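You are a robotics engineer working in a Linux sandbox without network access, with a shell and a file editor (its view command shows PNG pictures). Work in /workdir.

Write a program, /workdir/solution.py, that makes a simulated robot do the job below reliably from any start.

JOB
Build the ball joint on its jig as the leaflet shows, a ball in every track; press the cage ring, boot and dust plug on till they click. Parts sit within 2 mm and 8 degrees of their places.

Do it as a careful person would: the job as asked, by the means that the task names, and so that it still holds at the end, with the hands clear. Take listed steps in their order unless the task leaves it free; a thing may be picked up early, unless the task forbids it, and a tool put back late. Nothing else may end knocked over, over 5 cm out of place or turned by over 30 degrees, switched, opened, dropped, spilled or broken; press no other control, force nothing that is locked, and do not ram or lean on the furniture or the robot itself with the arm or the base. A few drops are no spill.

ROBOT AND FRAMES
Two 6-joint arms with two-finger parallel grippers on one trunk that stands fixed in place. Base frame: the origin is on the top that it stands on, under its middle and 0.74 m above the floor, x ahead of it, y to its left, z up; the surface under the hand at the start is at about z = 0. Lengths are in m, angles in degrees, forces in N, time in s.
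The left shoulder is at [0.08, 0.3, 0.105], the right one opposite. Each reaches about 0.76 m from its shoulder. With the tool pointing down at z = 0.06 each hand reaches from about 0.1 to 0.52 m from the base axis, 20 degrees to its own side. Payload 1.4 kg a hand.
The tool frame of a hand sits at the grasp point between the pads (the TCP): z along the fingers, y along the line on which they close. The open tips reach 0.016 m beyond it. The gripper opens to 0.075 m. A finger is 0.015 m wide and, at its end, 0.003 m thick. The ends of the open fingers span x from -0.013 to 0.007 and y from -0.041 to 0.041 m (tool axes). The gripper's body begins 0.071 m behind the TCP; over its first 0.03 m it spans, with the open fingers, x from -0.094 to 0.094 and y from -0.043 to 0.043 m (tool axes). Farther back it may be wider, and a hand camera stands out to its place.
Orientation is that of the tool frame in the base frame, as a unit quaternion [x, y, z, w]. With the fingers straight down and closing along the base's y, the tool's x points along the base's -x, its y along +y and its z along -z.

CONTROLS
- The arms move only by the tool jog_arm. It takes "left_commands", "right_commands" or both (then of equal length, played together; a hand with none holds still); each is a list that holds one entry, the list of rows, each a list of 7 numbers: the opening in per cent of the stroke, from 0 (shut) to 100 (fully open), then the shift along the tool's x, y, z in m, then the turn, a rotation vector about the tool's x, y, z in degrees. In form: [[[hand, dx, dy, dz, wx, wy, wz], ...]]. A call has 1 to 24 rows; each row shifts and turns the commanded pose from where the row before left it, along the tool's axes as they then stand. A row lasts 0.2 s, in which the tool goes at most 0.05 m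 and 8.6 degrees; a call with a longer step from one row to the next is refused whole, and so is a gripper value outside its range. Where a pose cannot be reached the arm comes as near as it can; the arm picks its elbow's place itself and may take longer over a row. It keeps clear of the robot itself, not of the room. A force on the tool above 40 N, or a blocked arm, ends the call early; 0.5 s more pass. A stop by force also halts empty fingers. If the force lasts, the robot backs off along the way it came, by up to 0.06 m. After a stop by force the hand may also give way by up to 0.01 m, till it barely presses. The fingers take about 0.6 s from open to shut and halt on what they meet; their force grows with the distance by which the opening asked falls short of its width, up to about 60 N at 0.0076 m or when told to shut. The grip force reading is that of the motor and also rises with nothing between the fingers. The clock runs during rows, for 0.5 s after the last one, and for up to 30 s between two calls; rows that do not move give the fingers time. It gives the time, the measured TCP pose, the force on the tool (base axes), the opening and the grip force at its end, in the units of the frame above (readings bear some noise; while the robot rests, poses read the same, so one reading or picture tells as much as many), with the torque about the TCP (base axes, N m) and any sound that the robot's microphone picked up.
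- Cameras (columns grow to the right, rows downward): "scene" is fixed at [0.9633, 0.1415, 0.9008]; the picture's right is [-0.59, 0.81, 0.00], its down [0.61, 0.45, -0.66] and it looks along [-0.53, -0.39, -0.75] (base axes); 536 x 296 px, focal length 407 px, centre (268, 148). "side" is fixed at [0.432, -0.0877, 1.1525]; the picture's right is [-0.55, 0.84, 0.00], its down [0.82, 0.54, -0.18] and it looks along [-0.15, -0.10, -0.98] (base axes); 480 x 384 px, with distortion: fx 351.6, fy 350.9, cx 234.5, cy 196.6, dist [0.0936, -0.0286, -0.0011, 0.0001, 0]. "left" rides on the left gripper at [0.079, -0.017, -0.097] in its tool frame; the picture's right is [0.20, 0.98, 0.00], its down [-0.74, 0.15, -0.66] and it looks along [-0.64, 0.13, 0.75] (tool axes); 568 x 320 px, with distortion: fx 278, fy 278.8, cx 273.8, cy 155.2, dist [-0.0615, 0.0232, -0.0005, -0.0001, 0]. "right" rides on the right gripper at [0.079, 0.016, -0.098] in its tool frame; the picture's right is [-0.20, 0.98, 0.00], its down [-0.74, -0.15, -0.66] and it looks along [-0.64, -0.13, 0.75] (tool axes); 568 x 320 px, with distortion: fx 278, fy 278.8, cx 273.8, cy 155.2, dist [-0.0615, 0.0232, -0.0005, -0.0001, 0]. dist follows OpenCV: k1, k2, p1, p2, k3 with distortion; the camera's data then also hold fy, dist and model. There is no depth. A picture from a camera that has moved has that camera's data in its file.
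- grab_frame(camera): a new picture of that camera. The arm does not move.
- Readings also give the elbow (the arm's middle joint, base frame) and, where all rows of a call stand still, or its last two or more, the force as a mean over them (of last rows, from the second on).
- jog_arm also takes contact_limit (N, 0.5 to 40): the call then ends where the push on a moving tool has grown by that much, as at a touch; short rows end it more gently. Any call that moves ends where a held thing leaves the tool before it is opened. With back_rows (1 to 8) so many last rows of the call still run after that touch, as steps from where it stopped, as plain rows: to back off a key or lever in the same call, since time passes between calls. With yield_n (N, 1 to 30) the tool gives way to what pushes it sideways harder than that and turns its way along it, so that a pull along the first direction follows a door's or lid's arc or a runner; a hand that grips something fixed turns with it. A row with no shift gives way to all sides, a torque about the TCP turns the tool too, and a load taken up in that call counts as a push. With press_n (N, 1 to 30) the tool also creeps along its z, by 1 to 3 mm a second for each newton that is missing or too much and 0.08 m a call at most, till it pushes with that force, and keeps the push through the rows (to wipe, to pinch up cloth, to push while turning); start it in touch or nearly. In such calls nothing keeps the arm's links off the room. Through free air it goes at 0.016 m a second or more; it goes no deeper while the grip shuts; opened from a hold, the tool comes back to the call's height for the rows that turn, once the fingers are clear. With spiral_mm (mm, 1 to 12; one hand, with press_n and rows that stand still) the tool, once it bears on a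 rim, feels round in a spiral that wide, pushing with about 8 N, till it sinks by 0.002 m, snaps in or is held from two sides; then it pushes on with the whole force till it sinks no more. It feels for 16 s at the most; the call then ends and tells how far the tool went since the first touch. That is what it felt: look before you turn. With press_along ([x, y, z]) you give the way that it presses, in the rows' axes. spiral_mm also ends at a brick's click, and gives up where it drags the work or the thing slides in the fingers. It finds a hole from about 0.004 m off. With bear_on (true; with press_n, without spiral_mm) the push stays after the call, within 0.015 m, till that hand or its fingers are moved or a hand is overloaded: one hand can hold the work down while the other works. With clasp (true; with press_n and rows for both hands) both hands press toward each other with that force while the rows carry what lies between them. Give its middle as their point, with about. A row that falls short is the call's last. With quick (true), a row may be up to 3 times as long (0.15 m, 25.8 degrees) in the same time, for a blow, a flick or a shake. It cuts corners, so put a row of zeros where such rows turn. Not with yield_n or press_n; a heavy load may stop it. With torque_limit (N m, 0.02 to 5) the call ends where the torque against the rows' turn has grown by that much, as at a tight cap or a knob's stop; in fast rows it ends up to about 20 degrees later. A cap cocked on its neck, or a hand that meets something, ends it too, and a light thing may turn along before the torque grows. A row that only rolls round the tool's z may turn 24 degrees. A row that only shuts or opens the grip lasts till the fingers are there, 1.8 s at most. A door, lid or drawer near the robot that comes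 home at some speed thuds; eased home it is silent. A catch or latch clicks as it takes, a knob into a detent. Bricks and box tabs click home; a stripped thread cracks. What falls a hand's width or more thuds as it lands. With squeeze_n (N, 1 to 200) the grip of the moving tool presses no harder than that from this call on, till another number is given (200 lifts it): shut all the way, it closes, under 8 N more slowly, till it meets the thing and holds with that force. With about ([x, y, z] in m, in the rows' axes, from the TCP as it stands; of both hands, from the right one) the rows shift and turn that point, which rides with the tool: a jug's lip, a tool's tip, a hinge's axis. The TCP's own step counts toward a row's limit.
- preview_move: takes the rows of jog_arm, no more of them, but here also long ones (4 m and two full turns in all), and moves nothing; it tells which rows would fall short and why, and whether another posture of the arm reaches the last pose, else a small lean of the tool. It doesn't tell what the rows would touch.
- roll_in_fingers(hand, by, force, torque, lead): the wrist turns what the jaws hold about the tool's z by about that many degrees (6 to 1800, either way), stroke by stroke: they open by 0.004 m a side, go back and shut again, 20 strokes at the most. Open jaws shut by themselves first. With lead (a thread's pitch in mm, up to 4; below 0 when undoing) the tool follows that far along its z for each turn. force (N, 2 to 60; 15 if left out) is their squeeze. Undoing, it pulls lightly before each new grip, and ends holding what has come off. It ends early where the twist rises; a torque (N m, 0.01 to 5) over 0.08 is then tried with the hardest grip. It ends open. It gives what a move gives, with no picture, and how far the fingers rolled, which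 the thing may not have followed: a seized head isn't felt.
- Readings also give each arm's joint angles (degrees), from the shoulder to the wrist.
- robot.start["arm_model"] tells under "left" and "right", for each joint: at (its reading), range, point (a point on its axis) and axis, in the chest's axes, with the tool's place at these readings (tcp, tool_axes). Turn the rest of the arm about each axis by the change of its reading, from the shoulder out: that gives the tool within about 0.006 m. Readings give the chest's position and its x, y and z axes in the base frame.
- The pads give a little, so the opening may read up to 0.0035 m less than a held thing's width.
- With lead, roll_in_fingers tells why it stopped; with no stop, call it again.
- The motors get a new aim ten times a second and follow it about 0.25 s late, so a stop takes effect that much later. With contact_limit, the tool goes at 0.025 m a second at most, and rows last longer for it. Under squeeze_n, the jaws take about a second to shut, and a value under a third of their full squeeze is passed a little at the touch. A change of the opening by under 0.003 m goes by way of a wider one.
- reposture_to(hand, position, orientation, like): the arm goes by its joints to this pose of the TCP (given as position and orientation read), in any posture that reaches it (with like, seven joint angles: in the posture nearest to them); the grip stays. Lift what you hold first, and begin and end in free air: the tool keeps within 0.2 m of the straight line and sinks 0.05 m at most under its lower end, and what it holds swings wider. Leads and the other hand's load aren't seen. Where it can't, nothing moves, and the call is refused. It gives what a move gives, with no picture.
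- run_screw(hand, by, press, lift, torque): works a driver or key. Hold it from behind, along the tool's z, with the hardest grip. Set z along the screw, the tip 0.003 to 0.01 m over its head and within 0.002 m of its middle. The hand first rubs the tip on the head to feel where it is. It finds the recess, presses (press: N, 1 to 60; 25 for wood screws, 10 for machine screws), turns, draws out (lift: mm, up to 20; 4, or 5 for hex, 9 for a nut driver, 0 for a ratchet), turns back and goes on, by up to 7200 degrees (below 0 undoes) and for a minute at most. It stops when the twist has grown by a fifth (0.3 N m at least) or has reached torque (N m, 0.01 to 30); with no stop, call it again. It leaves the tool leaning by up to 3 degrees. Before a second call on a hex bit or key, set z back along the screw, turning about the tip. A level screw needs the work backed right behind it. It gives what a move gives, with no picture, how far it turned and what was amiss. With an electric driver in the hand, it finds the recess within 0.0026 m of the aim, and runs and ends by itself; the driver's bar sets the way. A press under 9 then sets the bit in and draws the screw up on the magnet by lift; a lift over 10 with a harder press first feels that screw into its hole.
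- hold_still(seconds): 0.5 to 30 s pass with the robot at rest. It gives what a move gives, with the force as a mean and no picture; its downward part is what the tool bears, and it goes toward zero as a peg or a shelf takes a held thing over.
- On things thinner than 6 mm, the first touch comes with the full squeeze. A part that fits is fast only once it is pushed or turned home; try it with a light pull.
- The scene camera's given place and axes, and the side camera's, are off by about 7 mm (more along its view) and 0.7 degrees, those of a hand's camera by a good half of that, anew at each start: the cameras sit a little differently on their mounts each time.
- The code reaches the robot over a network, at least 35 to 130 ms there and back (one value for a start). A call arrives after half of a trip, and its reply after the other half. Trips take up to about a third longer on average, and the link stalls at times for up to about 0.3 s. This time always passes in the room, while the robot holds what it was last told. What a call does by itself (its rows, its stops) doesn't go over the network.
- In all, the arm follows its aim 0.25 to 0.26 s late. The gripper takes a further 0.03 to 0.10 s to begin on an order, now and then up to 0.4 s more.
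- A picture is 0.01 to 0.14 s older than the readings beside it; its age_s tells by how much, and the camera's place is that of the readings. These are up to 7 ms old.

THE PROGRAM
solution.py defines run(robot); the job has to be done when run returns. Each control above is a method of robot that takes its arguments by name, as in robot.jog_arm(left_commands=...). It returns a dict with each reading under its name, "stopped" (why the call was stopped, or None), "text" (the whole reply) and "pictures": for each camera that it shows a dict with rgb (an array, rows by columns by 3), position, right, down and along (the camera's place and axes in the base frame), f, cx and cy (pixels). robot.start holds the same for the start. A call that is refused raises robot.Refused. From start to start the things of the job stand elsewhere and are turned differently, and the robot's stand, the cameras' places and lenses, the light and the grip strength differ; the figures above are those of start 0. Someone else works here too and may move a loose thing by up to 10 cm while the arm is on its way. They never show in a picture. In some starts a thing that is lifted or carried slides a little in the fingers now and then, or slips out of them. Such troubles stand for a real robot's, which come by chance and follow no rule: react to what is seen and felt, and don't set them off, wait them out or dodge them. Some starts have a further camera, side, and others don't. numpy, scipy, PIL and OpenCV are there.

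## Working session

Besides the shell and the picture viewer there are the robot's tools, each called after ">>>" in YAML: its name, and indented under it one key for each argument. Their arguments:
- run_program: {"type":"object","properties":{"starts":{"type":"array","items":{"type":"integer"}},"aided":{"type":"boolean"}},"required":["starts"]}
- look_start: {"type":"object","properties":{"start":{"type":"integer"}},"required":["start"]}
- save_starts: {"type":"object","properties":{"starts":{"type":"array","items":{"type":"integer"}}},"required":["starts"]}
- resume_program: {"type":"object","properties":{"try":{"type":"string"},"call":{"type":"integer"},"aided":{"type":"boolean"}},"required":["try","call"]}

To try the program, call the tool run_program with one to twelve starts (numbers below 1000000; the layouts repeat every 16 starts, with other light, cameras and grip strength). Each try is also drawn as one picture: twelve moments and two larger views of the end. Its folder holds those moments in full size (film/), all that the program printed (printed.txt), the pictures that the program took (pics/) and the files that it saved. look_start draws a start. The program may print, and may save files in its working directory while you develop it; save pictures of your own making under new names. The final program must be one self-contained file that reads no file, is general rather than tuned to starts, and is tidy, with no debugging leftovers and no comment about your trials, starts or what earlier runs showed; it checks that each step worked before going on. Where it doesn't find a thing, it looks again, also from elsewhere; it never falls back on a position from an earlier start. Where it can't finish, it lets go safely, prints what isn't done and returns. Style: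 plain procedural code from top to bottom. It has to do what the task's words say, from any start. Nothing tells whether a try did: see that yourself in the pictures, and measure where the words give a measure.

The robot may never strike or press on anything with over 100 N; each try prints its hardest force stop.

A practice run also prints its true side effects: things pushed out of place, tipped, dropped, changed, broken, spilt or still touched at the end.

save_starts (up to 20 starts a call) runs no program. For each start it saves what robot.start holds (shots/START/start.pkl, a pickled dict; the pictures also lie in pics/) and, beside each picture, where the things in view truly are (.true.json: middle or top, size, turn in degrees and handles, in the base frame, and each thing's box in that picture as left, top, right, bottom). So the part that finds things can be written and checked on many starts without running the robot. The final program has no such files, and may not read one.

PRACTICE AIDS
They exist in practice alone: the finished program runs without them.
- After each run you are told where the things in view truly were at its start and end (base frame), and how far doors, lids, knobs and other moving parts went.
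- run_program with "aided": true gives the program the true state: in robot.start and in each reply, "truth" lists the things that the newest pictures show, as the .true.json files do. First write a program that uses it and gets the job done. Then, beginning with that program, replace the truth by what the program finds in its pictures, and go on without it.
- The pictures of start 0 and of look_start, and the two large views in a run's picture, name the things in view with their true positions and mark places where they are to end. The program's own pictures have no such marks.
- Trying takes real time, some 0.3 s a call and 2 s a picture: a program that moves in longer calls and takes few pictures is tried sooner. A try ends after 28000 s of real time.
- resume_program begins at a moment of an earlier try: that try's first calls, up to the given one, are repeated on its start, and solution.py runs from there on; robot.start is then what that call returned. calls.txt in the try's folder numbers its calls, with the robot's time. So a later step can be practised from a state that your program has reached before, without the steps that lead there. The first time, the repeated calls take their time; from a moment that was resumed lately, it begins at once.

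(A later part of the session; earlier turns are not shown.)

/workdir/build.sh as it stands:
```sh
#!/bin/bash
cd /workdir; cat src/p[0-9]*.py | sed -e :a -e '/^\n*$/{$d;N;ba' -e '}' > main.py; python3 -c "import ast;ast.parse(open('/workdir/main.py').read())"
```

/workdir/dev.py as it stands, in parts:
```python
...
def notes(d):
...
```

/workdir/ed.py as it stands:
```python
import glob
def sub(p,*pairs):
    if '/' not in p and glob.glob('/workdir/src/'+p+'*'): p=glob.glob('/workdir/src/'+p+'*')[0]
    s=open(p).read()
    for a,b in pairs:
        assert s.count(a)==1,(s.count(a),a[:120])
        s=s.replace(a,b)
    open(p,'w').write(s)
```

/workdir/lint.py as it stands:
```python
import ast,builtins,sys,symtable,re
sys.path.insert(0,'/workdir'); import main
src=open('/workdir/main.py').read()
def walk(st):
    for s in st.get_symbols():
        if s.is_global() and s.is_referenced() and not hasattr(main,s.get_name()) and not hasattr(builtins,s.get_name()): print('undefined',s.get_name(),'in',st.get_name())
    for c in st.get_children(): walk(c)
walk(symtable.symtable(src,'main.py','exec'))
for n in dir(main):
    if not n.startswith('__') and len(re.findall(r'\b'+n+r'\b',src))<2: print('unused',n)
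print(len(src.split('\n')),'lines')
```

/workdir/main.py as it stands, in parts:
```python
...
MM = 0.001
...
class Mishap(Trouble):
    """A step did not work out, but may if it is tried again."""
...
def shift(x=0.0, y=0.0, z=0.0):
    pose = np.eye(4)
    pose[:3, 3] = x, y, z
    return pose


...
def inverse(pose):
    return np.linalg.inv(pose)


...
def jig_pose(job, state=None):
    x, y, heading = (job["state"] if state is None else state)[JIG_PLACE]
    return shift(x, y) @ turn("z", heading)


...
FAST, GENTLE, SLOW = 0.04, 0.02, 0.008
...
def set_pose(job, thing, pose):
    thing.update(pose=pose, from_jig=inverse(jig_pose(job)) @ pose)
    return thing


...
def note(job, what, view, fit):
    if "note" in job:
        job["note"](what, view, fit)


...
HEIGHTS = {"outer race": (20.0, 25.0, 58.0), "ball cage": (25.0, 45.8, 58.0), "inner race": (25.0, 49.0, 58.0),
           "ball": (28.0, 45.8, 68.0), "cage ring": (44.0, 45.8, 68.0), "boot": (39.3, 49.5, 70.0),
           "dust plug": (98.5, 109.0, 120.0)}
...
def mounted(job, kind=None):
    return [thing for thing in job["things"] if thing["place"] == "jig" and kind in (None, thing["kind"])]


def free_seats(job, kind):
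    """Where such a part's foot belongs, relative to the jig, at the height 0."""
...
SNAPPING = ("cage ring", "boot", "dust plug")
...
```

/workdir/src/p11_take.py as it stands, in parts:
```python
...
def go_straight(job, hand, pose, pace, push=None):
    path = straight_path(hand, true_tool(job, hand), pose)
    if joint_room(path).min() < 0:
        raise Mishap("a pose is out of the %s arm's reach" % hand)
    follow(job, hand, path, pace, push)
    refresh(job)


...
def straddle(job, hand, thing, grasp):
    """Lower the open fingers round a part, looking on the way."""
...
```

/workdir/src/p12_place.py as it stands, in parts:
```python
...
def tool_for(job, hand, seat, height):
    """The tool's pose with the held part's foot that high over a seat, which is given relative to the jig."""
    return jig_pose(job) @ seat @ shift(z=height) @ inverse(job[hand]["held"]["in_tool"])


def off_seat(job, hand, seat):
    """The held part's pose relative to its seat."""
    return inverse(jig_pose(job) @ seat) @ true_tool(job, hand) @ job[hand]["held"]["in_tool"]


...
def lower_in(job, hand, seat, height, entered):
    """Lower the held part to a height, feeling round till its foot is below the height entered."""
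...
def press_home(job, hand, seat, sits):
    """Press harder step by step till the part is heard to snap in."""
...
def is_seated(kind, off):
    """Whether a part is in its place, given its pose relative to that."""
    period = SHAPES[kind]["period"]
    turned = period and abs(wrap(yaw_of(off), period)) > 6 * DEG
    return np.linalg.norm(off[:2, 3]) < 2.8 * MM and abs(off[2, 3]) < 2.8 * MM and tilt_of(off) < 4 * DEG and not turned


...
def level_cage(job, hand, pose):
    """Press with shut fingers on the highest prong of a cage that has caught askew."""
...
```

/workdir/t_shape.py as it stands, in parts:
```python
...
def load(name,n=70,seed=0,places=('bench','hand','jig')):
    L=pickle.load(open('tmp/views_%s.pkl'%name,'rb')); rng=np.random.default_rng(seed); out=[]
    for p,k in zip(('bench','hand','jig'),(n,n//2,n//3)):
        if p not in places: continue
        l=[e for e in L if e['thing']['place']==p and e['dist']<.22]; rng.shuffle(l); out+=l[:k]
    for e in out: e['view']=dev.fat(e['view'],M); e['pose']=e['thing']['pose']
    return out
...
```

```bash
cd /workdir; for s in 2 4 6 7 8 9 10; do echo "== $s"; grep "DROP\|RESULT\|trying\|SNAP.*\(drop\|fail\)" runs/032_start$s/out.txt | sed "s/'handles.*//; s/'size[^)]*)//" | cut -c1-200 | grep -v "FAKE" | uniq -c | tail -14; done
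```

```text
== 2
      2 trying again: the fingers missed the ball
      2 trying again: the ball is not where it was seen
      1 DROP outer race r 70 tilt 0 at [227.39 240.31  63.  ]
      1 SNAP 161 drop outer race clock 219
      1 RESULT outer race [{'name': 'outer race', 'centre': [0.283, 0.27, 0.033], 'size': [0.08, 0.08, 0.026], 'yaw': -90.0, 'tilt': 0, 'foot_top_z': [0.02, 0.046]}]
      1 trying again: the left arm fell short
      1 DROP ball cage r 2 tilt 0 at [291.87 270.52  63.  ]
      1 SNAP 233 drop ball cage clock 219
      1 RESULT ball cage [{'name': 'ball cage', 'centre': [0.283, 0.27, 0.034], 'size': [0.056, 0.056, 0.018], 'yaw': -151.0, 'tilt': 0, 'foot_top_z': [0.025, 0.044]}]
      1 DROP inner race r 38 tilt 0 at [309.71 234.65  63.  ]
      1 SNAP 312 drop inner race clock 219
      1 trying again: the inner race is not where it was seen
      1 RESULT inner race [{'name': 'inner race', 'centre': [0.322, 0.152, 0.017], 'size': [0.044, 0.046, 0.034], 'yaw': 21.0, 'tilt': 180, 'foot_top_z': [0.0, 0.034]}]
      1 SNAP 510 fail clock 236
== 4
      1 DROP outer race r 43 tilt 0 at [206.31 -61.07  63.  ]
      1 SNAP 82 drop outer race clock 220
      1 RESULT outer race [{'name': 'outer race', 'centre': [0.221, -0.104, 0.033], 'size': [0.08, 0.08, 0.026], 'yaw': -105.0, 'tilt': 0, 'foot_top_z': [0.02, 0.046]}]
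      1 trying again: the ball cage is not where it was seen
      1 DROP ball cage r 105 tilt 19 at [ 244.34 -204.08   75.  ]
      1 SNAP 171 drop ball cage clock 220
      2 trying again: the ball cage is not where it was seen
      1 RESULT ball cage [{'name': 'ball cage', 'centre': [0.205, -0.268, 0.009], 'size': [0.056, 0.056, 0.018], 'yaw': -118.0, 'tilt': 180, 'foot_top_z': [0.0, 0.019]}]
      1 SNAP 389 fail clock 231
== 6
      1 SNAP 259 drop inner race clock 221
      1 RESULT inner race [{'name': 'inner race', 'centre': [0.283, 0.17, 0.042], 'size': [0.044, 0.046, 0.034], 'yaw': -150.0, 'tilt': 0, 'foot_top_z': [0.025, 0.059]}]
      1 DROP cage ring r 87 tilt 0 at [300.09 251.61  73.  ]
      1 SNAP 324 drop cage ring clock 221
      1 RESULT cage ring [{'name': 'cage ring', 'centre': [0.283, 0.17, 0.05], 'size': [0.056, 0.055, 0.012], 'yaw': -130.0, 'tilt': 0, 'foot_top_z': [0.044, 0.056]}]
      1 DROP boot r 89 tilt 0 at [193.54 216.22  75.  ]
      1 SNAP 397 drop boot clock 221
      1 RESULT boot [{'name': 'rubber boot', 'centre': [0.283, 0.17, 0.074], 'size': [0.088, 0.086, 0.069], 'yaw': 151.0, 'tilt': 0, 'foot_top_z': [0.039, 0.108]}]
      1 trying again: the dust plug is not where it was seen
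      1 DROP dust plug r 83 tilt 0 at [286.2   89.24 125.  ]
      1 SNAP 468 drop dust plug clock 221
      1 trying again: the left arm fell short
      1 RESULT dust plug [{'name': 'dust plug', 'centre': [0.116, 0.118, 0.013], 'size': [0.03, 0.03, 0.029], 'yaw': 60.0, 'tilt': 113, 'foot_top_z': [-0.012, 0.038]}]
      1 SNAP 669 fail clock 241
== 7
      1 DROP ball cage r 3 tilt 0 at [278.32 271.73  63.  ]
      1 SNAP 112 drop ball cage clock 220
      6 trying again: the ball cage had caught askew
      1 RESULT ball cage [{'name': 'ball cage', 'centre': [0.283, 0.27, 0.034], 'size': [0.056, 0.056, 0.018], 'yaw': -90.0, 'tilt': 0, 'foot_top_z': [0.025, 0.044]}]
      1 DROP inner race r 3 tilt 0 at [282.2 269.8  63. ]
      1 SNAP 214 drop inner race clock 220
      1 RESULT inner race [{'name': 'inner race', 'centre': [0.283, 0.27, 0.042], 'size': [0.044, 0.046, 0.034], 'yaw': 30.0, 'tilt': 0, 'foot_top_z': [0.025, 0.059]}]
      1 DROP cage ring r 5 tilt 0 at [284.23 276.39  73.  ]
      1 SNAP 237 drop cage ring clock 220
      1 RESULT cage ring [{'name': 'cage ring', 'centre': [0.283, 0.27, 0.05], 'size': [0.056, 0.055, 0.012], 'yaw': -158.0, 'tilt': 0, 'foot_top_z': [0.044, 0.056]}]
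      1 DROP boot r 23 tilt 0 at [293.61 291.93  75.  ]
      1 SNAP 290 drop boot clock 220
      1 RESULT boot [{'name': 'rubber boot', 'centre': [0.33, 0.4, 0.035], 'size': [0.088, 0.086, 0.069], 'yaw': 125.0, 'tilt': 180, 'foot_top_z': [0.0, 0.069]}]
      1 SNAP 485 fail clock 236
== 8
      1 SNAP 190 drop inner race clock 220
      1 RESULT inner race [{'name': 'inner race', 'centre': [0.33, -0.017, 0.042], 'size': [0.044, 0.046, 0.034], 'yaw': 60.0, 'tilt': 0, 'foot_top_z': [0.025, 0.059]}]
      1 DROP cage ring r 28 tilt 0 at [363.05  -9.6   73.  ]
      1 SNAP 273 drop cage ring clock 234
      1 trying again: the cage ring does not go in
      1 trying again: the cage ring did not click
      1 trying again: the cage ring does not go in
      6 trying again: the cage ring did not click
      2 trying again: the cage ring does not go in
      3 trying again: the cage ring did not click
      1 trying again: the cage ring does not go in
      4 trying again: the cage ring did not click
      1 RESULT cage ring [{'name': 'cage ring', 'centre': [0.327, -0.015, 0.078], 'size': [0.056, 0.055, 0.012], 'yaw': -13.0, 'tilt': 179, 'foot_top_z': [0.072, 0.085]}]
      1 SNAP 993 fail clock 234
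== 9
      1 DROP inner race r 84 tilt 0 at [202.5  191.56  63.  ]
      1 SNAP 181 drop inner race clock 220
      1 RESULT inner race [{'name': 'inner race', 'centre': [0.283, 0.17, 0.042], 'size': [0.044, 0.046, 0.034], 'yaw': 89.0, 'tilt': 0, 'foot_top_z': [0.025, 0.059]}]
      1 DROP cage ring r 76 tilt 0 at [356.83 182.45  73.  ]
      1 SNAP 240 drop cage ring clock 220
      1 RESULT cage ring [{'name': 'cage ring', 'centre': [0.283, 0.17, 0.05], 'size': [0.056, 0.055, 0.012], 'yaw': -107.0, 'tilt': 0, 'foot_top_z': [0.044, 0.056]}]
      1 DROP boot r 141 tilt 71 at [405.19 236.54  75.  ]
      1 SNAP 322 drop boot clock 220
      1 RESULT boot [{'name': 'rubber boot', 'centre': [0.283, 0.17, 0.074], 'size': [0.088, 0.086, 0.069], 'yaw': -78.0, 'tilt': 0, 'foot_top_z': [0.039, 0.108]}]
      1 DROP dust plug r 1 tilt 0 at [282.87 167.58 125.  ]
      1 SNAP 380 drop dust plug clock 220
      1 trying again: the fingers missed the dust plug
      3 trying again: the dust plug did not click
      1 RESULT dust plug [{'name': 'dust plug', 'centre': [0.283, 0.175, 0.117], 'size': [0.03, 0.03, 0.029], 'yaw': -95.0, 'tilt': 2, 'foot_top_z': [0.102, 0.132]}]
== 10
      3 trying again: the cage ring is not where it was seen
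      1 trying again: the cage ring does not go in
      5 trying again: the cage ring did not click
      1 trying again: the cage ring does not go in
      1 trying again: the cage ring did not click
      2 trying again: the cage ring does not go in
      1 trying again: the cage ring did not click
      1 trying again: the cage ring does not go in
      1 trying again: the cage ring did not click
      1 trying again: the cage ring does not go in
      1 trying again: the cage ring did not click
      1 trying again: the cage ring does not go in
      1 RESULT cage ring [{'name': 'cage ring', 'centre': [0.28, 0.072, 0.077], 'size': [0.056, 0.055, 0.012], 'yaw': 90.0, 'tilt': 180, 'foot_top_z': [0.071, 0.084]}]
      1 SNAP 1001 fail clock 231
```

```bash
cd /workdir; grep -A60 "DROP outer" runs/032_start9/out.txt | grep -v "observe" | cut -c1-170 | head -42
```

```text
DROP outer race r 4 tilt 0 at [280.43 162.52  63.  ]
SNAP 50 drop outer race clock 220
trying again: FAKE slip
the outer race is not in its place
52 #18 jig 0.51 423 [281.86 165.47   0.88] y-0.1 t0.2 
52 #19 perched outer race 0.70 362 [264.62 158.37  20.9 ] y-6.5 t9.7 TRUE c [263. 162.  34.] d [-0.43 -4.4  -0.29] yaw -6.0 tilt 10
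55 #20 jig 0.63 426 [280.47 167.17  -0.57] y0.1 t0.6 
55 #21 perched outer race 0.61 382 [265.01 159.17  20.84] y-6.6 t10.5 TRUE c [263. 162.  34.] d [-0.16 -3.82 -0.38] yaw -6.0 tilt 10
60 #22 jig 0.79 241 [281.07 164.63  -0.14] y-0.4 t0.7 
60 #23 outer race 0.74 377 [265.13 158.91  21.74] y-6.2 t9.8 TRUE c [263. 162.  34.] d [ 0.09 -3.96  0.56] yaw -6.0 tilt 10
62 #24 jig 0.83 234 [282.14 166.3   -0.61] y-0.1 t0.3 
62 #25 outer race 0.75 364 [265.37 158.98  21.82] y-6.0 t9.8 TRUE c [263. 162.  34.] d [ 0.33 -3.89  0.63] yaw -6.0 tilt 10
64 #26 jig 0.82 223 [282.13 165.71   0.38] y-0.2 t0.1 
64 #27 outer race 0.71 350 [265.24 159.01  21.81] y-6.1 t10.0 TRUE c [263. 162.  34.] d [ 0.17 -3.87  0.62] yaw -6.0 tilt 10
65     shut on outer race 11.5 tips 10.0 
67 #28 held outer race 0.77 324 [266.08 158.32  37.4 ] y-6.1 t10.1 TRUE c [263. 161.  50.] d [ 0.96 -3.5   0.2 ] yaw -6.0 tilt 10
74 #29 held outer race 0.73 336 [283.96 164.89  53.69] y0.0 t0.7 TRUE c [284. 169.  67.] d [-0.19 -4.09 -0.31] yaw 0.0 tilt 1
74 #30 jig 0.83 288 [282.78 166.38  -0.37] y0.0 t0.2 
82 #31 held outer race 0.74 335 [284.66 166.26  29.18] y-0.1 t0.7 TRUE c [285. 170.  42.] d [-0.5  -3.71  0.18] yaw 0.0 tilt 1
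82 #32 jig 0.78 286 [282.52 166.23  -0.05] y0.0 t0.2 
82  off [-2.1   0.   29.23] -0.1 tilt 0.8 
85 #33 held outer race 0.72 335 [281.87 167.    27.69] y0.3 t0.5 TRUE c [282. 170.  41.] d [-0.01 -3.02 -0.31] yaw 0.0 tilt 1
85 #34 jig 0.79 273 [283.25 166.83  -0.08] y0.0 t0.1 
85  off [ 1.3  -0.24 27.75] 0.3 tilt 0.6 
88 #35 held outer race 0.71 335 [282.65 166.51  28.02] y-0.3 t0.3 TRUE c [284. 170.  41.] d [-1.37 -3.55  0.02] yaw 0.0 tilt 0
88 #36 jig 0.79 279 [282.21 166.54  -0.18] y-0.0 t0.2 
88  off [-0.38  0.05 28.17] -0.3 tilt 0.3 
90 #37 held outer race 0.69 335 [282.67 166.21  20.4 ] y0.1 t0.2 TRUE c [283. 170.  33.] d [-0.33 -3.74  0.4 ] yaw 0.0 tilt 0
90 #38 jig 0.79 275 [282.78 166.06   0.08] y-0.1 t0.1 
90  down [ 0.1  -0.07 20.3 ] 0.1 tilt 0.1 of 19.0  
94 #39 jig 0.73 640 [282.39 167.68  -0.13] y-0.1 t0.2 
94 #40 mounted outer race 0.71 387 [282.84 166.77  19.85] y0.1 t0.5 TRUE c [283. 170.  33.] d [-0.25 -3.28 -0.15] yaw 0.0 tilt 0
RESULT outer race [{'name': 'outer race', 'centre': [0.283, 0.17, 0.033], 'size': [0.08, 0.08, 0.026], 'yaw': -90.0, 'tilt': 0, 'foot_top_z': [0.02, 0.046]}]
SNAP 94 ball cage clock 220
98 #41 ball cage 0.73 254 [210.12  33.44   1.95] y18.3 t0.6 TRUE c [211.  38.   9.] d [-0.84 -4.48  2.2 ] yaw 18.0 tilt 0
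100 #42 ball cage 0.74 251 [209.1   32.7    0.18] y18.1 t0.4 TRUE c [211.  38.   9.] d [-1.87 -5.24  0.43] yaw 18.0 tilt 0
102 #43 ball cage 0.75 251 [209.08  32.89   0.19] y18.1 t0.1 TRUE c [211.  38.   9.] d [-1.92 -5.09  0.44] yaw 18.0 tilt 0
103     shut on ball cage 54.7 tips 6.7 
105 #44 held ball cage 0.74 231 [206.61  33.85  11.46] y17.9 t0.6 TRUE c [208.  38.  20.] d [-1.33 -4.23  0.71] yaw 18.0 tilt 1
DROP ball cage r 109 tilt 8 at [375.66 224.29  75.  ]
SNAP 113 drop ball cage clock 220
trying again: FAKE slip
```

```bash
cd /workdir; python3 - <<'EOF'
import dev
N=dev.notes('/workdir/runs/032_start9'); last=None
for i,(w,v,f) in enumerate(N):
    for t in v['truth'] or []:
        if t['name']=='outer race':
            s=(t['centre'],t['yaw'],t['tilt'])
            if s!=last and i>38: print(i,v['call'],w,s)
            last=s
EOF
grep -n "DROP cage ring" runs/032_start9/out.txt; grep -A75 "DROP cage ring" runs/032_start9/out.txt | grep -v "observe\| jig " | cut -c1-150 | tail -22
```

```text
169 416 held dust plug ([0.282, 0.17, 0.037], -90.0, 0)
170 420 held dust plug ([0.283, 0.17, 0.05], -75.0, 1)
172 423 jig ([0.279, 0.164, 0.051], -72.0, 26)
173 428 jig ([0.274, 0.158, 0.055], -68.0, 38)
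180 459 held dust plug ([0.274, 0.158, 0.055], -67.0, 38)
190 491 jig ([0.274, 0.159, 0.055], -67.0, 38)
202 539 jig ([0.269, 0.153, 0.059], -63.0, 50)
203 544 jig ([0.282, 0.171, 0.037], -68.0, 2)
206 555 held dust plug ([0.282, 0.171, 0.037], -68.0, 1)
208 558 held dust plug ([0.282, 0.171, 0.037], -68.0, 0)
210 561 held dust plug ([0.283, 0.171, 0.037], -68.0, 1)
212 564 held dust plug ([0.283, 0.17, 0.037], -68.0, 0)
214 570 jig ([0.283, 0.171, 0.037], -68.0, 3)
137:DROP cage ring r 76 tilt 0 at [356.83 182.45  73.  ]
trying again: FAKE slip
the boot is not in its place
331 #135 boot 0.75 310 [463.92  11.87   1.29] y0.0 t0.4 TRUE c [465.  17.  35.] d [-1.25 -4.98  1.04] yaw 13.0 tilt 0
333 #136 boot 0.74 296 [463.38  12.38   0.48] y0.0 t0.2 TRUE c [465.  17.  35.] d [-1.7  -4.56  0.23] yaw 13.0 tilt 0
335 #137 boot 0.75 330 [462.85  12.     0.74] y0.1 t0.2 TRUE c [465.  17.  35.] d [-2.19 -4.89  0.49] yaw 13.0 tilt 0
336     shut on boot 30.6 tips 51.5 
338 #138 held boot 0.68 307 [461.81  12.92  16.98] y0.2 t0.1 TRUE c [464.  18.  51.] d [-2.25 -5.06  0.73] yaw 12.0 tilt 0
342 #139 held boot 0.73 306 [282.13 166.04  73.26] y0.1 t0.2 TRUE c [282. 170. 107.] d [ 0.12 -3.82  1.01] yaw 12.0 tilt 0
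349 #141 held boot 0.74 306 [282.56 166.67  52.25] y-0.8 t0.3 TRUE c [283. 170.  87.] d [-0.37 -3.17 -0.  ] yaw 11.0 tilt 0
349  off [ 0.99 -0.02 52.11] -0.6 tilt 0.3 
354 #143 held boot 0.74 306 [282.4  166.65  52.9 ] y0.1 t0.1 TRUE c [282. 170.  88.] d [ 0.4  -3.29 -0.35] yaw 12.0 tilt 0
354  off [ 0.48 -0.67 52.74] 0.2 tilt 0.2 
356 #145 held boot 0.74 307 [282.85 166.56  44.78] y-0.2 t0.4 TRUE c [283. 170.  80.] d [-0.38 -3.34 -0.47] yaw 12.0 tilt 1
356  down [ 1.44  0.21 44.51] -0.0 tilt 0.5 of 43.5  
357  press 5 [ 0.79 -0.1  38.67] snap 
361 #148 mounted boot 0.80 296 [282.19 166.82  39.13] y-0.1 t0.2 TRUE c [283. 170.  74.] d [-0.68 -3.16 -0.12] yaw 12.0 tilt 0
RESULT boot [{'name': 'rubber boot', 'centre': [0.283, 0.17, 0.074], 'size': [0.088, 0.086, 0.069], 'yaw': -78.0, 'tilt': 0, 'foot_top_z': [0.039, 0.1
SNAP 361 dust plug clock 220
366 #149 dust plug 0.73 87 [153.92 206.37   0.21] y-7.6 t0.5 TRUE c [155. 210.  15.] d [-1.21 -3.65 -0.29] yaw 16.0 tilt 0
368 #150 dust plug 0.71 83 [153.26 206.32   0.18] y-8.1 t0.5 TRUE c [155. 210.  15.] d [-1.85 -3.74 -0.32] yaw 16.0 tilt 0
370 #151 dust plug 0.65 72 [152.99 205.6   -0.14] y-7.7 t0.4 TRUE c [155. 210.  15.] d [-2.1  -4.45 -0.65] yaw 16.0 tilt 0
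371     shut on dust plug 14.4 tips 14.1 
```

```bash
cd /workdir; grep -A70 "DROP dust plug" runs/032_start9/out.txt | grep -v "observe\| jig " | cut -c1-150 | head -40; python3 - <<'EOF'
import pickle,dev
L=pickle.load(open('/workdir/runs/032_start9/log.pkl','rb'))
L=L['log'] if isinstance(L,dict) else L
for i,(n,k,r) in enumerate(L):
    if i>378 and r.get('heard'): print(i,n,r['heard'])
EOF
cat src/p06_motion.py
```

```text
DROP dust plug r 1 tilt 0 at [282.87 167.58 125.  ]
SNAP 380 drop dust plug clock 220
trying again: FAKE slip
the dust plug is not in its place
382 #154 perched dust plug 0.81 74 [281.62 167.01 107.23] y-1.0 t13.0 TRUE c [280. 169. 121.] d [-1.33 -3.38  0.35] yaw -16.0 tilt 13
386 #156 perched dust plug 0.69 73 [280.84 166.78 105.33] y-1.4 t14.4 TRUE c [278. 171. 118.] d [-0.73 -4.72  1.38] yaw -13.0 tilt 23
391 #158 dust plug 0.61 53 [281.69 175.72 108.31] y-0.9 t3.7 TRUE c [282. 170. 113.] d [-1.24  5.59  9.78] yaw -18.0 tilt 2
393 #160 dust plug 0.72 60 [283.18 170.62 100.9 ] y-1.0 t4.6 TRUE c [282. 170. 113.] d [ 0.45 -0.27  2.36] yaw -18.0 tilt 2
395 #162 dust plug 0.74 47 [283.3  170.54 100.21] y-0.9 t4.6 TRUE c [283. 170. 113.] d [-0.16 -0.52  1.66] yaw -19.0 tilt 0
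399     shut on dust plug 0.0 tips 14.6 
trying again: the fingers missed the dust plug
406 #164 dust plug 0.74 87 [281.23 167.69  98.99] y-0.4 t0.8 TRUE c [283. 170. 113.] d [-1.57 -2.3   0.49] yaw -19.0 tilt 1
408 #166 dust plug 0.72 87 [281.19 167.5   98.74] y-0.4 t1.0 TRUE c [283. 170. 113.] d [-1.55 -2.49  0.24] yaw -19.0 tilt 1
410 #168 dust plug 0.72 81 [281.3  166.87  98.25] y-0.4 t0.2 TRUE c [283. 170. 113.] d [-1.74 -3.15 -0.25] yaw -19.0 tilt 0
414     shut on dust plug 14.8 tips 15.3 
416 #169 held dust plug 0.66 53 [278.87 169.31 103.61] y-0.1 t6.3 TRUE c [282. 170. 117.] d [-1.98 -1.79  1.02] yaw -19.0 tilt 2
420 #170 held dust plug 0.68 52 [278.48 168.86 117.8 ] y14.2 t2.9 TRUE c [281. 171. 131.] d [-1.9  -2.54  1.28] yaw -4.0 tilt 3
440 #174 held dust plug 0.62 52 [283.7  166.64 111.78] y14.0 t1.1 TRUE c [285. 170. 126.] d [-1.58 -3.32  0.28] yaw -4.0 tilt 6
440  off [  1.39  -0.47 111.78] -0.9 tilt 1.1 
447 #176 held dust plug 0.60 52 [281.76 166.4  111.99] y14.4 t1.4 TRUE c [283. 170. 126.] d [-1.55 -3.44  0.49] yaw -3.0 tilt 5
447  off [ -0.54  -0.2  111.99] -0.4 tilt 1.4 
449 #178 held dust plug 0.60 53 [283.98 165.89 104.08] y15.0 t2.4 TRUE c [284. 169. 119.] d [-0.56 -2.83 -0.43] yaw -3.0 tilt 4
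449  down [  1.47  -1.27 104.08] 0.1 tilt 2.4 of 103.0  
450  press 5 [-0.17  0.48 97.34]  
451  press 9 [ 0.49  1.1  96.62]  
452  press 14 [ 0.33  1.37 96.25]  
453  press 20 [ 1.87  3.91 91.5 ]  
454  press 26 [ 2.86  4.62 89.94]  
trying again: the dust plug did not click
459 #180 held dust plug 0.67 52 [283.85 165.59 121.97] y15.5 t2.4 TRUE c [283. 169. 137.] d [ 0.35 -3.06 -0.54] yaw -3.0 tilt 2
476 #184 held dust plug 0.65 53 [282.97 166.67 112.18] y14.8 t0.6 TRUE c [283. 170. 127.] d [-0.13 -3.24 -0.32] yaw -4.0 tilt 1
476  off [  0.7   -0.26 112.18] -0.1 tilt 0.6 
478 #186 held dust plug 0.62 53 [282.42 165.8  103.16] y14.9 t0.1 TRUE c [283. 169. 118.] d [-0.57 -3.18 -0.34] yaw -4.0 tilt 1
478  down [ -0.06  -0.95 103.16] 0.0 tilt 0.1 of 103.0  
479  press 5 [ 0.58  1.44 97.31]  
480  press 9 [ 0.55  0.69 96.53]  
481  press 14 [ 0.48  0.75 96.09]  
482  press 20 [ 2.71  3.13 91.06]  
483  press 26 [ 3.55  3.97 89.86]  
trying again: the dust plug did not click
386 jog_arm snap
421 jog_arm pop
424 jog_arm pop
565 jog_arm snap
# ---------------------------------------------------------------- moving an arm
#
# A joint follows its command like a spring with friction. So each command leads the wanted angle by
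# the friction in the direction of travel, by what the wanted push bends the joint, and by a bias that
# is learnt from where the joint came to rest.

FRICTION = np.array([0.3, 0.62, 0.47, 0.6, 0.52, 0.42]) * DEG
STIFFNESS = np.array([80.0, 80.0, 80.0, 10.0, 10.0, 10.0])
WEIGHTS = {"outer race": 4.2, "inner race": 2.0, "boot": 0.8}
FAST, GENTLE, SLOW = 0.04, 0.02, 0.008


def read_joints(hand, reply):
    pose = tool_pose(hand, np.delete(reply[hand + "_joint angles"], 2) * DEG)
    pose[:3, 3] = reply[hand + "_position"]
    return joints_for(hand, pose)


def start_arms(job):
    for hand in SIDE:
        joints = read_joints(hand, job["robot"].start)
        job[hand] = {"joints": joints, "command": joints, "bias": np.zeros(6), "slack": np.zeros(6), "lead": np.zeros(6),
                     "grip": 100.0, "held": None, "parked": False, "blocks": 0, "barred": np.full((1, 6), 9.0), "trail": []}
    take_readings(job, job["robot"].start)


def take_readings(job, reply):
    job["heard"] += str(reply.get("heard") or "")
    for hand in SIDE:
        arm, joints = job[hand], read_joints(hand, reply)
        travel = joints - arm["joints"]
        let_drift(job, hand, abs(travel))
        arm.update(joints=joints, slack=np.clip(arm["slack"] + travel / (0.15 * DEG), -1, 1), opening=reply[hand + "_opening"])


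def jacobian(hand, joints):
    """Motion of the tool (shift and turn in base axes) with each joint."""
    poses = tool_pose(hand, joints + np.vstack([np.zeros(6), np.eye(6) * 1e-6]))
    turns = Rotation.from_matrix(poses[1:, :3, :3] @ poses[0, :3, :3].T).as_rotvec()
    return np.c_[poses[1:, :3, 3] - poses[0, :3, 3], turns].T * 1e6


def weight(hand, joints, thing):
    """The wrench with which the tool holds a thing up."""
    if thing is None or not thing["borne"]:
        return np.zeros(6)
    force = np.array([0, 0, WEIGHTS.get(thing["kind"], 0.0)])
    return np.r_[force, np.cross(tool_pose(hand, joints)[:3, :3] @ thing["in_tool"][:3, 3], force)]


def filled(corners, step=3 * DEG):
    """Postures at short steps along joint angles from corner to corner."""
    return np.vstack([np.linspace(a, b, int(abs(b - a).max() / step) + 2)[:-1] for a, b in zip(corners, corners[1:])] + [corners[-1]])


def rows_through(job, hand, stops):
    """The robot's rows that lead from the first of these commanded postures through the others."""
    poses = tool_pose(hand, np.array(stops))
    steps = [pose_to_step(inverse(a) @ b) for a, b in zip(poses, poses[1:])]
    return [[float(v) for v in np.r_[job[hand]["grip"], step[:3], step[3:] / DEG]] for step in steps]


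def bar(job, hand, joints):
    """Remember a posture that the robot will not take."""
    job[hand]["barred"] = np.vstack([job[hand]["barred"], joints])


def robot_allows(job, hand, corners):
    """Ask the robot whether it would go this way, for it keeps clear of itself by rules of its own."""
    arm, path = job[hand], filled(corners, DEG)
    stops = path[np.linspace(0, len(path) - 1, 25).astype(int)[1:]]
    rows = rows_through(job, hand, np.vstack([arm["command"], stops - joint_errors(job, hand) + arm["bias"]]))
    try:
        text = job["robot"].preview_move(**{hand + "_commands": [rows]})["text"]
    except job["robot"].Refused:
        return False
    short = re.search(r"fall short: row (\d+)", text)
    if short:
        bar(job, hand, stops[[int(short.group(1)) - 1] + [-1] * ("no clear posture" in text)])
    return not short


def send_commands(job, hand, stretches, pace, rest=0, **options):
    """Lead the arm's command through stretches of joint angles."""
    arm, stops = job[hand], [job[hand]["command"]]
    for stretch in stretches:
        dense = filled(np.vstack([stops[-1], stretch]), 1.5 * DEG)
        poses = tool_pose(hand, dense)
        turned = Rotation.from_matrix(poses[1:, :3, :3] @ poses[:-1, :3, :3].transpose(0, 2, 1)).magnitude()
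        turned = np.maximum(turned, abs(np.diff(dense, axis=0)).max(1)) / min(8 * DEG, 5 * pace)
        effort = np.r_[0, np.cumsum(np.maximum(np.linalg.norm(np.diff(poses[:, :3, 3], axis=0), axis=1) / pace, turned))]
        marks = np.linspace(0, effort[-1], int(effort[-1]) + 2)[1:]
        stops += list(np.array([np.interp(marks, effort, angles) for angles in dense.T]).T)
    stops += [stops[-1]] * rest
    rows = rows_through(job, hand, stops)
    for first in range(0, len(rows), 24):
        reply = job["robot"].jog_arm(**{hand + "_commands": [rows[first:first + 24]]}, **options)
        take_readings(job, reply)
        arm["command"] = stops[min(first + 24, len(rows))]
        if reply["stopped"] or "out of reach" in reply["text"]:
            aim = arm["command"] + joint_errors(job, hand)
            arm.update(command=arm["joints"] + arm["bias"], lead=np.zeros(6))
            if "out of reach" in reply["text"]:
                bar(job, hand, aim)
                raise OutOfReach("the %s arm fell short" % hand)
            if "blocked" in reply["stopped"]:
                bar(job, hand, aim)
                arm["blocks"] += 1
                if arm["blocks"] == 4:
                    raise Trouble("the %s arm keeps running into something" % hand)
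            raise Mishap("the %s arm was stopped (%s)" % (hand, reply["stopped"]))


def follow(job, hand, path, pace, push=None):
    """Go along a path of true joint angles; in touch with something, push is the force with which to bear down on it."""
    arm = job[hand]
    lead, furthest, commands = arm["lead"].copy(), true_joints(job, hand), []
    for joints in path:
        moves = abs(joints - furthest) > 0.06 * DEG
        lead, furthest = np.where(moves, np.sign(joints - furthest), lead), np.where(moves, joints, furthest)
        errors = joint_errors(job, hand, slack=np.where(abs(lead) == 1, lead, arm["slack"]))
        wrench = weight(hand, joints, arm["held"]) - [0, 0, push or 0, 0, 0, 0]
        commands.append(joints - errors + arm["bias"] + FRICTION * lead + jacobian(hand, joints).T @ wrench / STIFFNESS)
        if len(commands) == 1:
            take_up = arm["command"] + 0.8 * FRICTION * (lead - arm["lead"])
    before = arm["joints"]
    send_commands(job, hand, [take_up, commands] if len(path) > 1 else [commands], pace)
    moved = abs(arm["joints"] - before) > 0.08 * DEG
    arm["lead"], arm["slack"] = lead, np.where(moved & (len(path) > 1) & (abs(lead) == 1), lead, arm["slack"])
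    if push is None:
        miss = path[-1] - true_joints(job, hand)
        arm["bias"] = arm["bias"] + np.where(moved, 0.35, np.where(miss * lead > 0, 0.7, 0)) * miss


def straight_path(hand, start, end):
    """Joint angles along the straight way between two tool poses."""
    step = pose_to_step(inverse(start) @ end)
    count = int(max(np.linalg.norm(step[:3]) / (6 * MM), np.linalg.norm(step[3:]) / (4 * DEG))) + 1
    return joints_for(hand, np.array([start @ step_to_pose(step * k / count) for k in range(1, count + 1)]))


def set_grip(job, hand, opening, squeeze=200.0):
    job[hand]["grip"] = float(np.clip(opening / STROKE * 100, 0, 100))
    send_commands(job, hand, [], SLOW, rest=1, squeeze_n=squeeze)


def settle(job, hand, pose, tolerance=0.6 * MM, tries=5):
    """Correct what is left between the tool and a pose near by, in free air."""
    bias, too_high = job[hand]["bias"], []
    for _ in range(tries):
        joints, tool = true_joints(job, hand), true_tool(job, hand)
        miss = pose[:3, 3] - tool[:3, 3]
        too_high.append(-miss[2])
        if len(too_high) > 2 and too_high[-1] > max(4 * MM, 0.75 * too_high[-3]):
            job[hand]["bias"] = bias
            raise Mishap("the %s hand has come down on something" % hand)
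        turned = np.linalg.norm(pose_to_step(inverse(tool) @ pose)[3:]) > 0.6 * DEG
        if not turned and np.linalg.norm(miss * [1, 1, 0.5]) < tolerance:
            return
        if turned:
            joints = joints_for(hand, pose)
        else:
            joints[:3] += np.linalg.solve(jacobian(hand, joints)[:3, :3], miss)
        if joint_room(joints) < 0:
            raise Mishap("a pose is out of the %s arm's reach" % hand)
        follow(job, hand, [joints], SLOW)
```

```bash
cd /workdir; cat > /tmp/e.py <<'EOF'
from ed import sub
sub('p12',('''def press_home(job, hand, seat, sits):
    """Press harder step by step till the part is heard to snap in."""
    for force in (5.0, 9.0, 14.0, 20.0, 26.0):
        if "snap" in job["heard"]:
            break
        go_straight(job, hand, tool_for(job, hand, seat, sits), SLOW, push=force)
        note(job, "press %.0f %s %s" % (force, off_seat(job, hand, seat)[:3, 3] / MM, job["heard"]), None, None)
    if "snap" not in job["heard"]:
        raise Mishap("the %s did not click" % job[hand]["held"]["kind"])
''','''def press_home(job, hand, seat, sits, meets):
    """Enter the held part and press harder step by step till it is heard to snap in. Once it has, it must not be lifted."""
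    with suppress(Mishap):
        lower_in(job, hand, seat, max(sits, meets - 6 * MM), max(sits + 1.5 * MM, meets - 2.5 * MM))
        for force in (5.0, 9.0, 14.0, 20.0, 26.0):
            if "snap" not in job["heard"]:
                go_straight(job, hand, tool_for(job, hand, seat, sits), SLOW, push=force)
                note(job, "press %.0f %s %s" % (force, off_seat(job, hand, seat)[:3, 3] / MM, job["heard"]), None, None)
    if "snap" not in job["heard"]:
        raise Mishap("the %s did not click" % job[hand]["held"]["kind"])
'''),
('''        lower_in(job, hand, seat, max(sits, meets - 6 * MM), max(sits + 1.5 * MM, meets - 2.5 * MM))
        press_home(job, hand, seat, sits)
''','''        press_home(job, hand, seat, sits, meets)
'''),
('''def is_caught(kind, off):''','''def has_gone_home(job, thing):
    """Whether a loose part has found its place on the jig by itself; if so it counts as fitted."""
    kind = thing["kind"]
    seat = jig_pose(job) @ free_seats(job, kind)[0] @ shift(z=HEIGHTS[kind][0] * MM)
    if kind != "ball" and is_seated(kind, inverse(seat) @ thing["pose"]) and (kind not in SNAPPING or "snap" in job["heard"]):
        set_pose(job, thing, seat)["place"] = "jig"
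    return thing["place"] == "jig"


def is_caught(kind, off):'''),
('''                off = inverse(jig_pose(job) @ seat) @ fit["pose"]
                if is_seated(kind, off) and (kind not in SNAPPING or "snap" in job["heard"]):
                    job["things"].append(set_pose(job, dict(part, place="jig"), jig_pose(job) @ seat))
                elif is_caught(kind, off):
                    level_cage(job, hand, fit["pose"])
                else:
                    job["things"].append(set_pose(job, part, fit["pose"]))
                return
''','''                if not has_gone_home(job, set_pose(job, part, fit["pose"])) and is_caught(kind, inverse(jig_pose(job) @ seat) @ fit["pose"]):
                    level_cage(job, hand, fit["pose"])
                job["things"].append(part)
                return
'''))
sub('p11',('''    straddle(job, hand, thing, grasp)
''','''    straddle(job, hand, thing, grasp)
    if has_gone_home(job, thing):
        raise Mishap("the %s has slipped into its place" % kind)
'''))
sub('p13',('''failures, done, job["searches"] = 0, len(mounted(job)), 0''','''failures, done, job["searches"], job["heard"] = 0, len(mounted(job)), 0, ""'''))
EOF
PYTHONPATH=. python3 /tmp/e.py; ./build.sh; python3 lint.py; cat slips.py | head -30; python3 slips.py 2>&1 | cut -c1-220 | tail -30; grep -l "did not click" runs/02*/out.txt runs/01[79]*/out.txt
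```

```text
undefined x in top
undefined y in top
undefined rim in top
2495 lines
import glob,pickle,numpy as np,sys
np.set_printoptions(precision=0,linewidth=250,suppress=True)
for p in sorted(glob.glob('runs/0[12]*_start*/log.pkl')):
    try: L=pickle.load(open(p,'rb'))['log']
    except Exception: continue
    shut=None
    for i,(nm,kw,r) in enumerate(L):
        if nm!='jog_arm': continue
        h='left' if 'left_commands' in kw else 'right'; g=kw[h+'_commands'][0][-1][0]; op=r[h+'_opening']*1000
        if g>0: shut=None
        elif shut is None: shut=(i,r['clock'],op,r[h+'_position'][2]); prev=r
        elif op<shut[2]-3 or 'left the tool' in (r['stopped'] or ''):
            print(p[5:-8],i+1,'w %.0f'%shut[2],'after %.1fs'%(r['clock']-shut[1]),'calls',i-shut[0],'rise %.0f..%.0f'%((prev[h+'_position'][2]-shut[3])*1e3,(r[h+'_position'][2]-shut[3])*1e3),'op %.1f'%op,(r['stopped'] or '')[:18],r.get('heard')); shut=(i,r['clock'],-9,0)
        prev=r
015_start0 28 w 12 after 1.6s calls 1 rise 0..19 op 0.0  None
015_start0 30 w -9 after 1.1s calls 2 rise 48..48 op 0.0 stopped in row 2 ( None
018_start2 58 w 12 after 1.7s calls 1 rise 0..20 op 0.0  None
018_start2 60 w -9 after 1.0s calls 2 rise 48..48 op 0.0 stopped in row 2 ( None
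019_start10 296 w 12 after 13.3s calls 10 rise 69..61 op 0.0 stopped in row 4 ( None
020_start29 125 w 29 after 5.6s calls 5 rise 51..93 op 0.0 stopped in row 3 ( None
022_start16 140 w 29 after 8.0s calls 6 rise 90..98 op 0.0 stopped in row 9 ( None
023_start116 405 w 55 after 7.1s calls 6 rise 55..70 op 0.0 stopped in row 14  None
024_start101 407 w 31 after 5.7s calls 5 rise 50..85 op 0.0 stopped in row 9 ( None
024_start110 60 w 12 after 1.4s calls 1 rise 0..21 op 0.0  None
024_start110 62 w -9 after 1.0s calls 2 rise 50..50 op 0.0 stopped in row 3 ( None
025_start110 201 w 29 after 3.6s calls 3 rise 12..55 op 0.0  None
025_start110 203 w -9 after 0.8s calls 2 rise 95..94 op 0.0 stopped in row 1 ( None
026_start110 219 w 29 after 1.6s calls 1 rise 0..16 op 19.7  None
026_start110 221 w -9 after 1.1s calls 2 rise 58..57 op 0.0 stopped in row 3 ( None
026_start127 85 w 12 after 6.8s calls 6 rise 63..72 op 0.0 stopped in row 11  None
026_start127 207 w 29 after 3.8s calls 3 rise 11..53 op 0.0  None
026_start127 209 w -9 after 1.0s calls 2 rise 86..86 op 0.0 stopped in row 1 ( None
```

```bash
cd /workdir; cat tmp/sol_dev.py; cp tmp/sol_dev.py solution.py; rm -rf runs/01[0-8]_*/pics runs/02*/pics runs/030*/pics
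```

```text
import sys; sys.path.insert(0,'/workdir')
from main import *
import dev2
def body(job):
    prepare(job); print('missing',missing(job))
    while still_to_fit(job):
        kind=still_to_fit(job)[0]; job['snap'](kind); fit_part(job,kind)
    job['snap']('end'); stand_clear(job); print('DONE'); print('DONE',file=sys.__stdout__)
def run(robot): dev2.wrap_run(robot,body)
```

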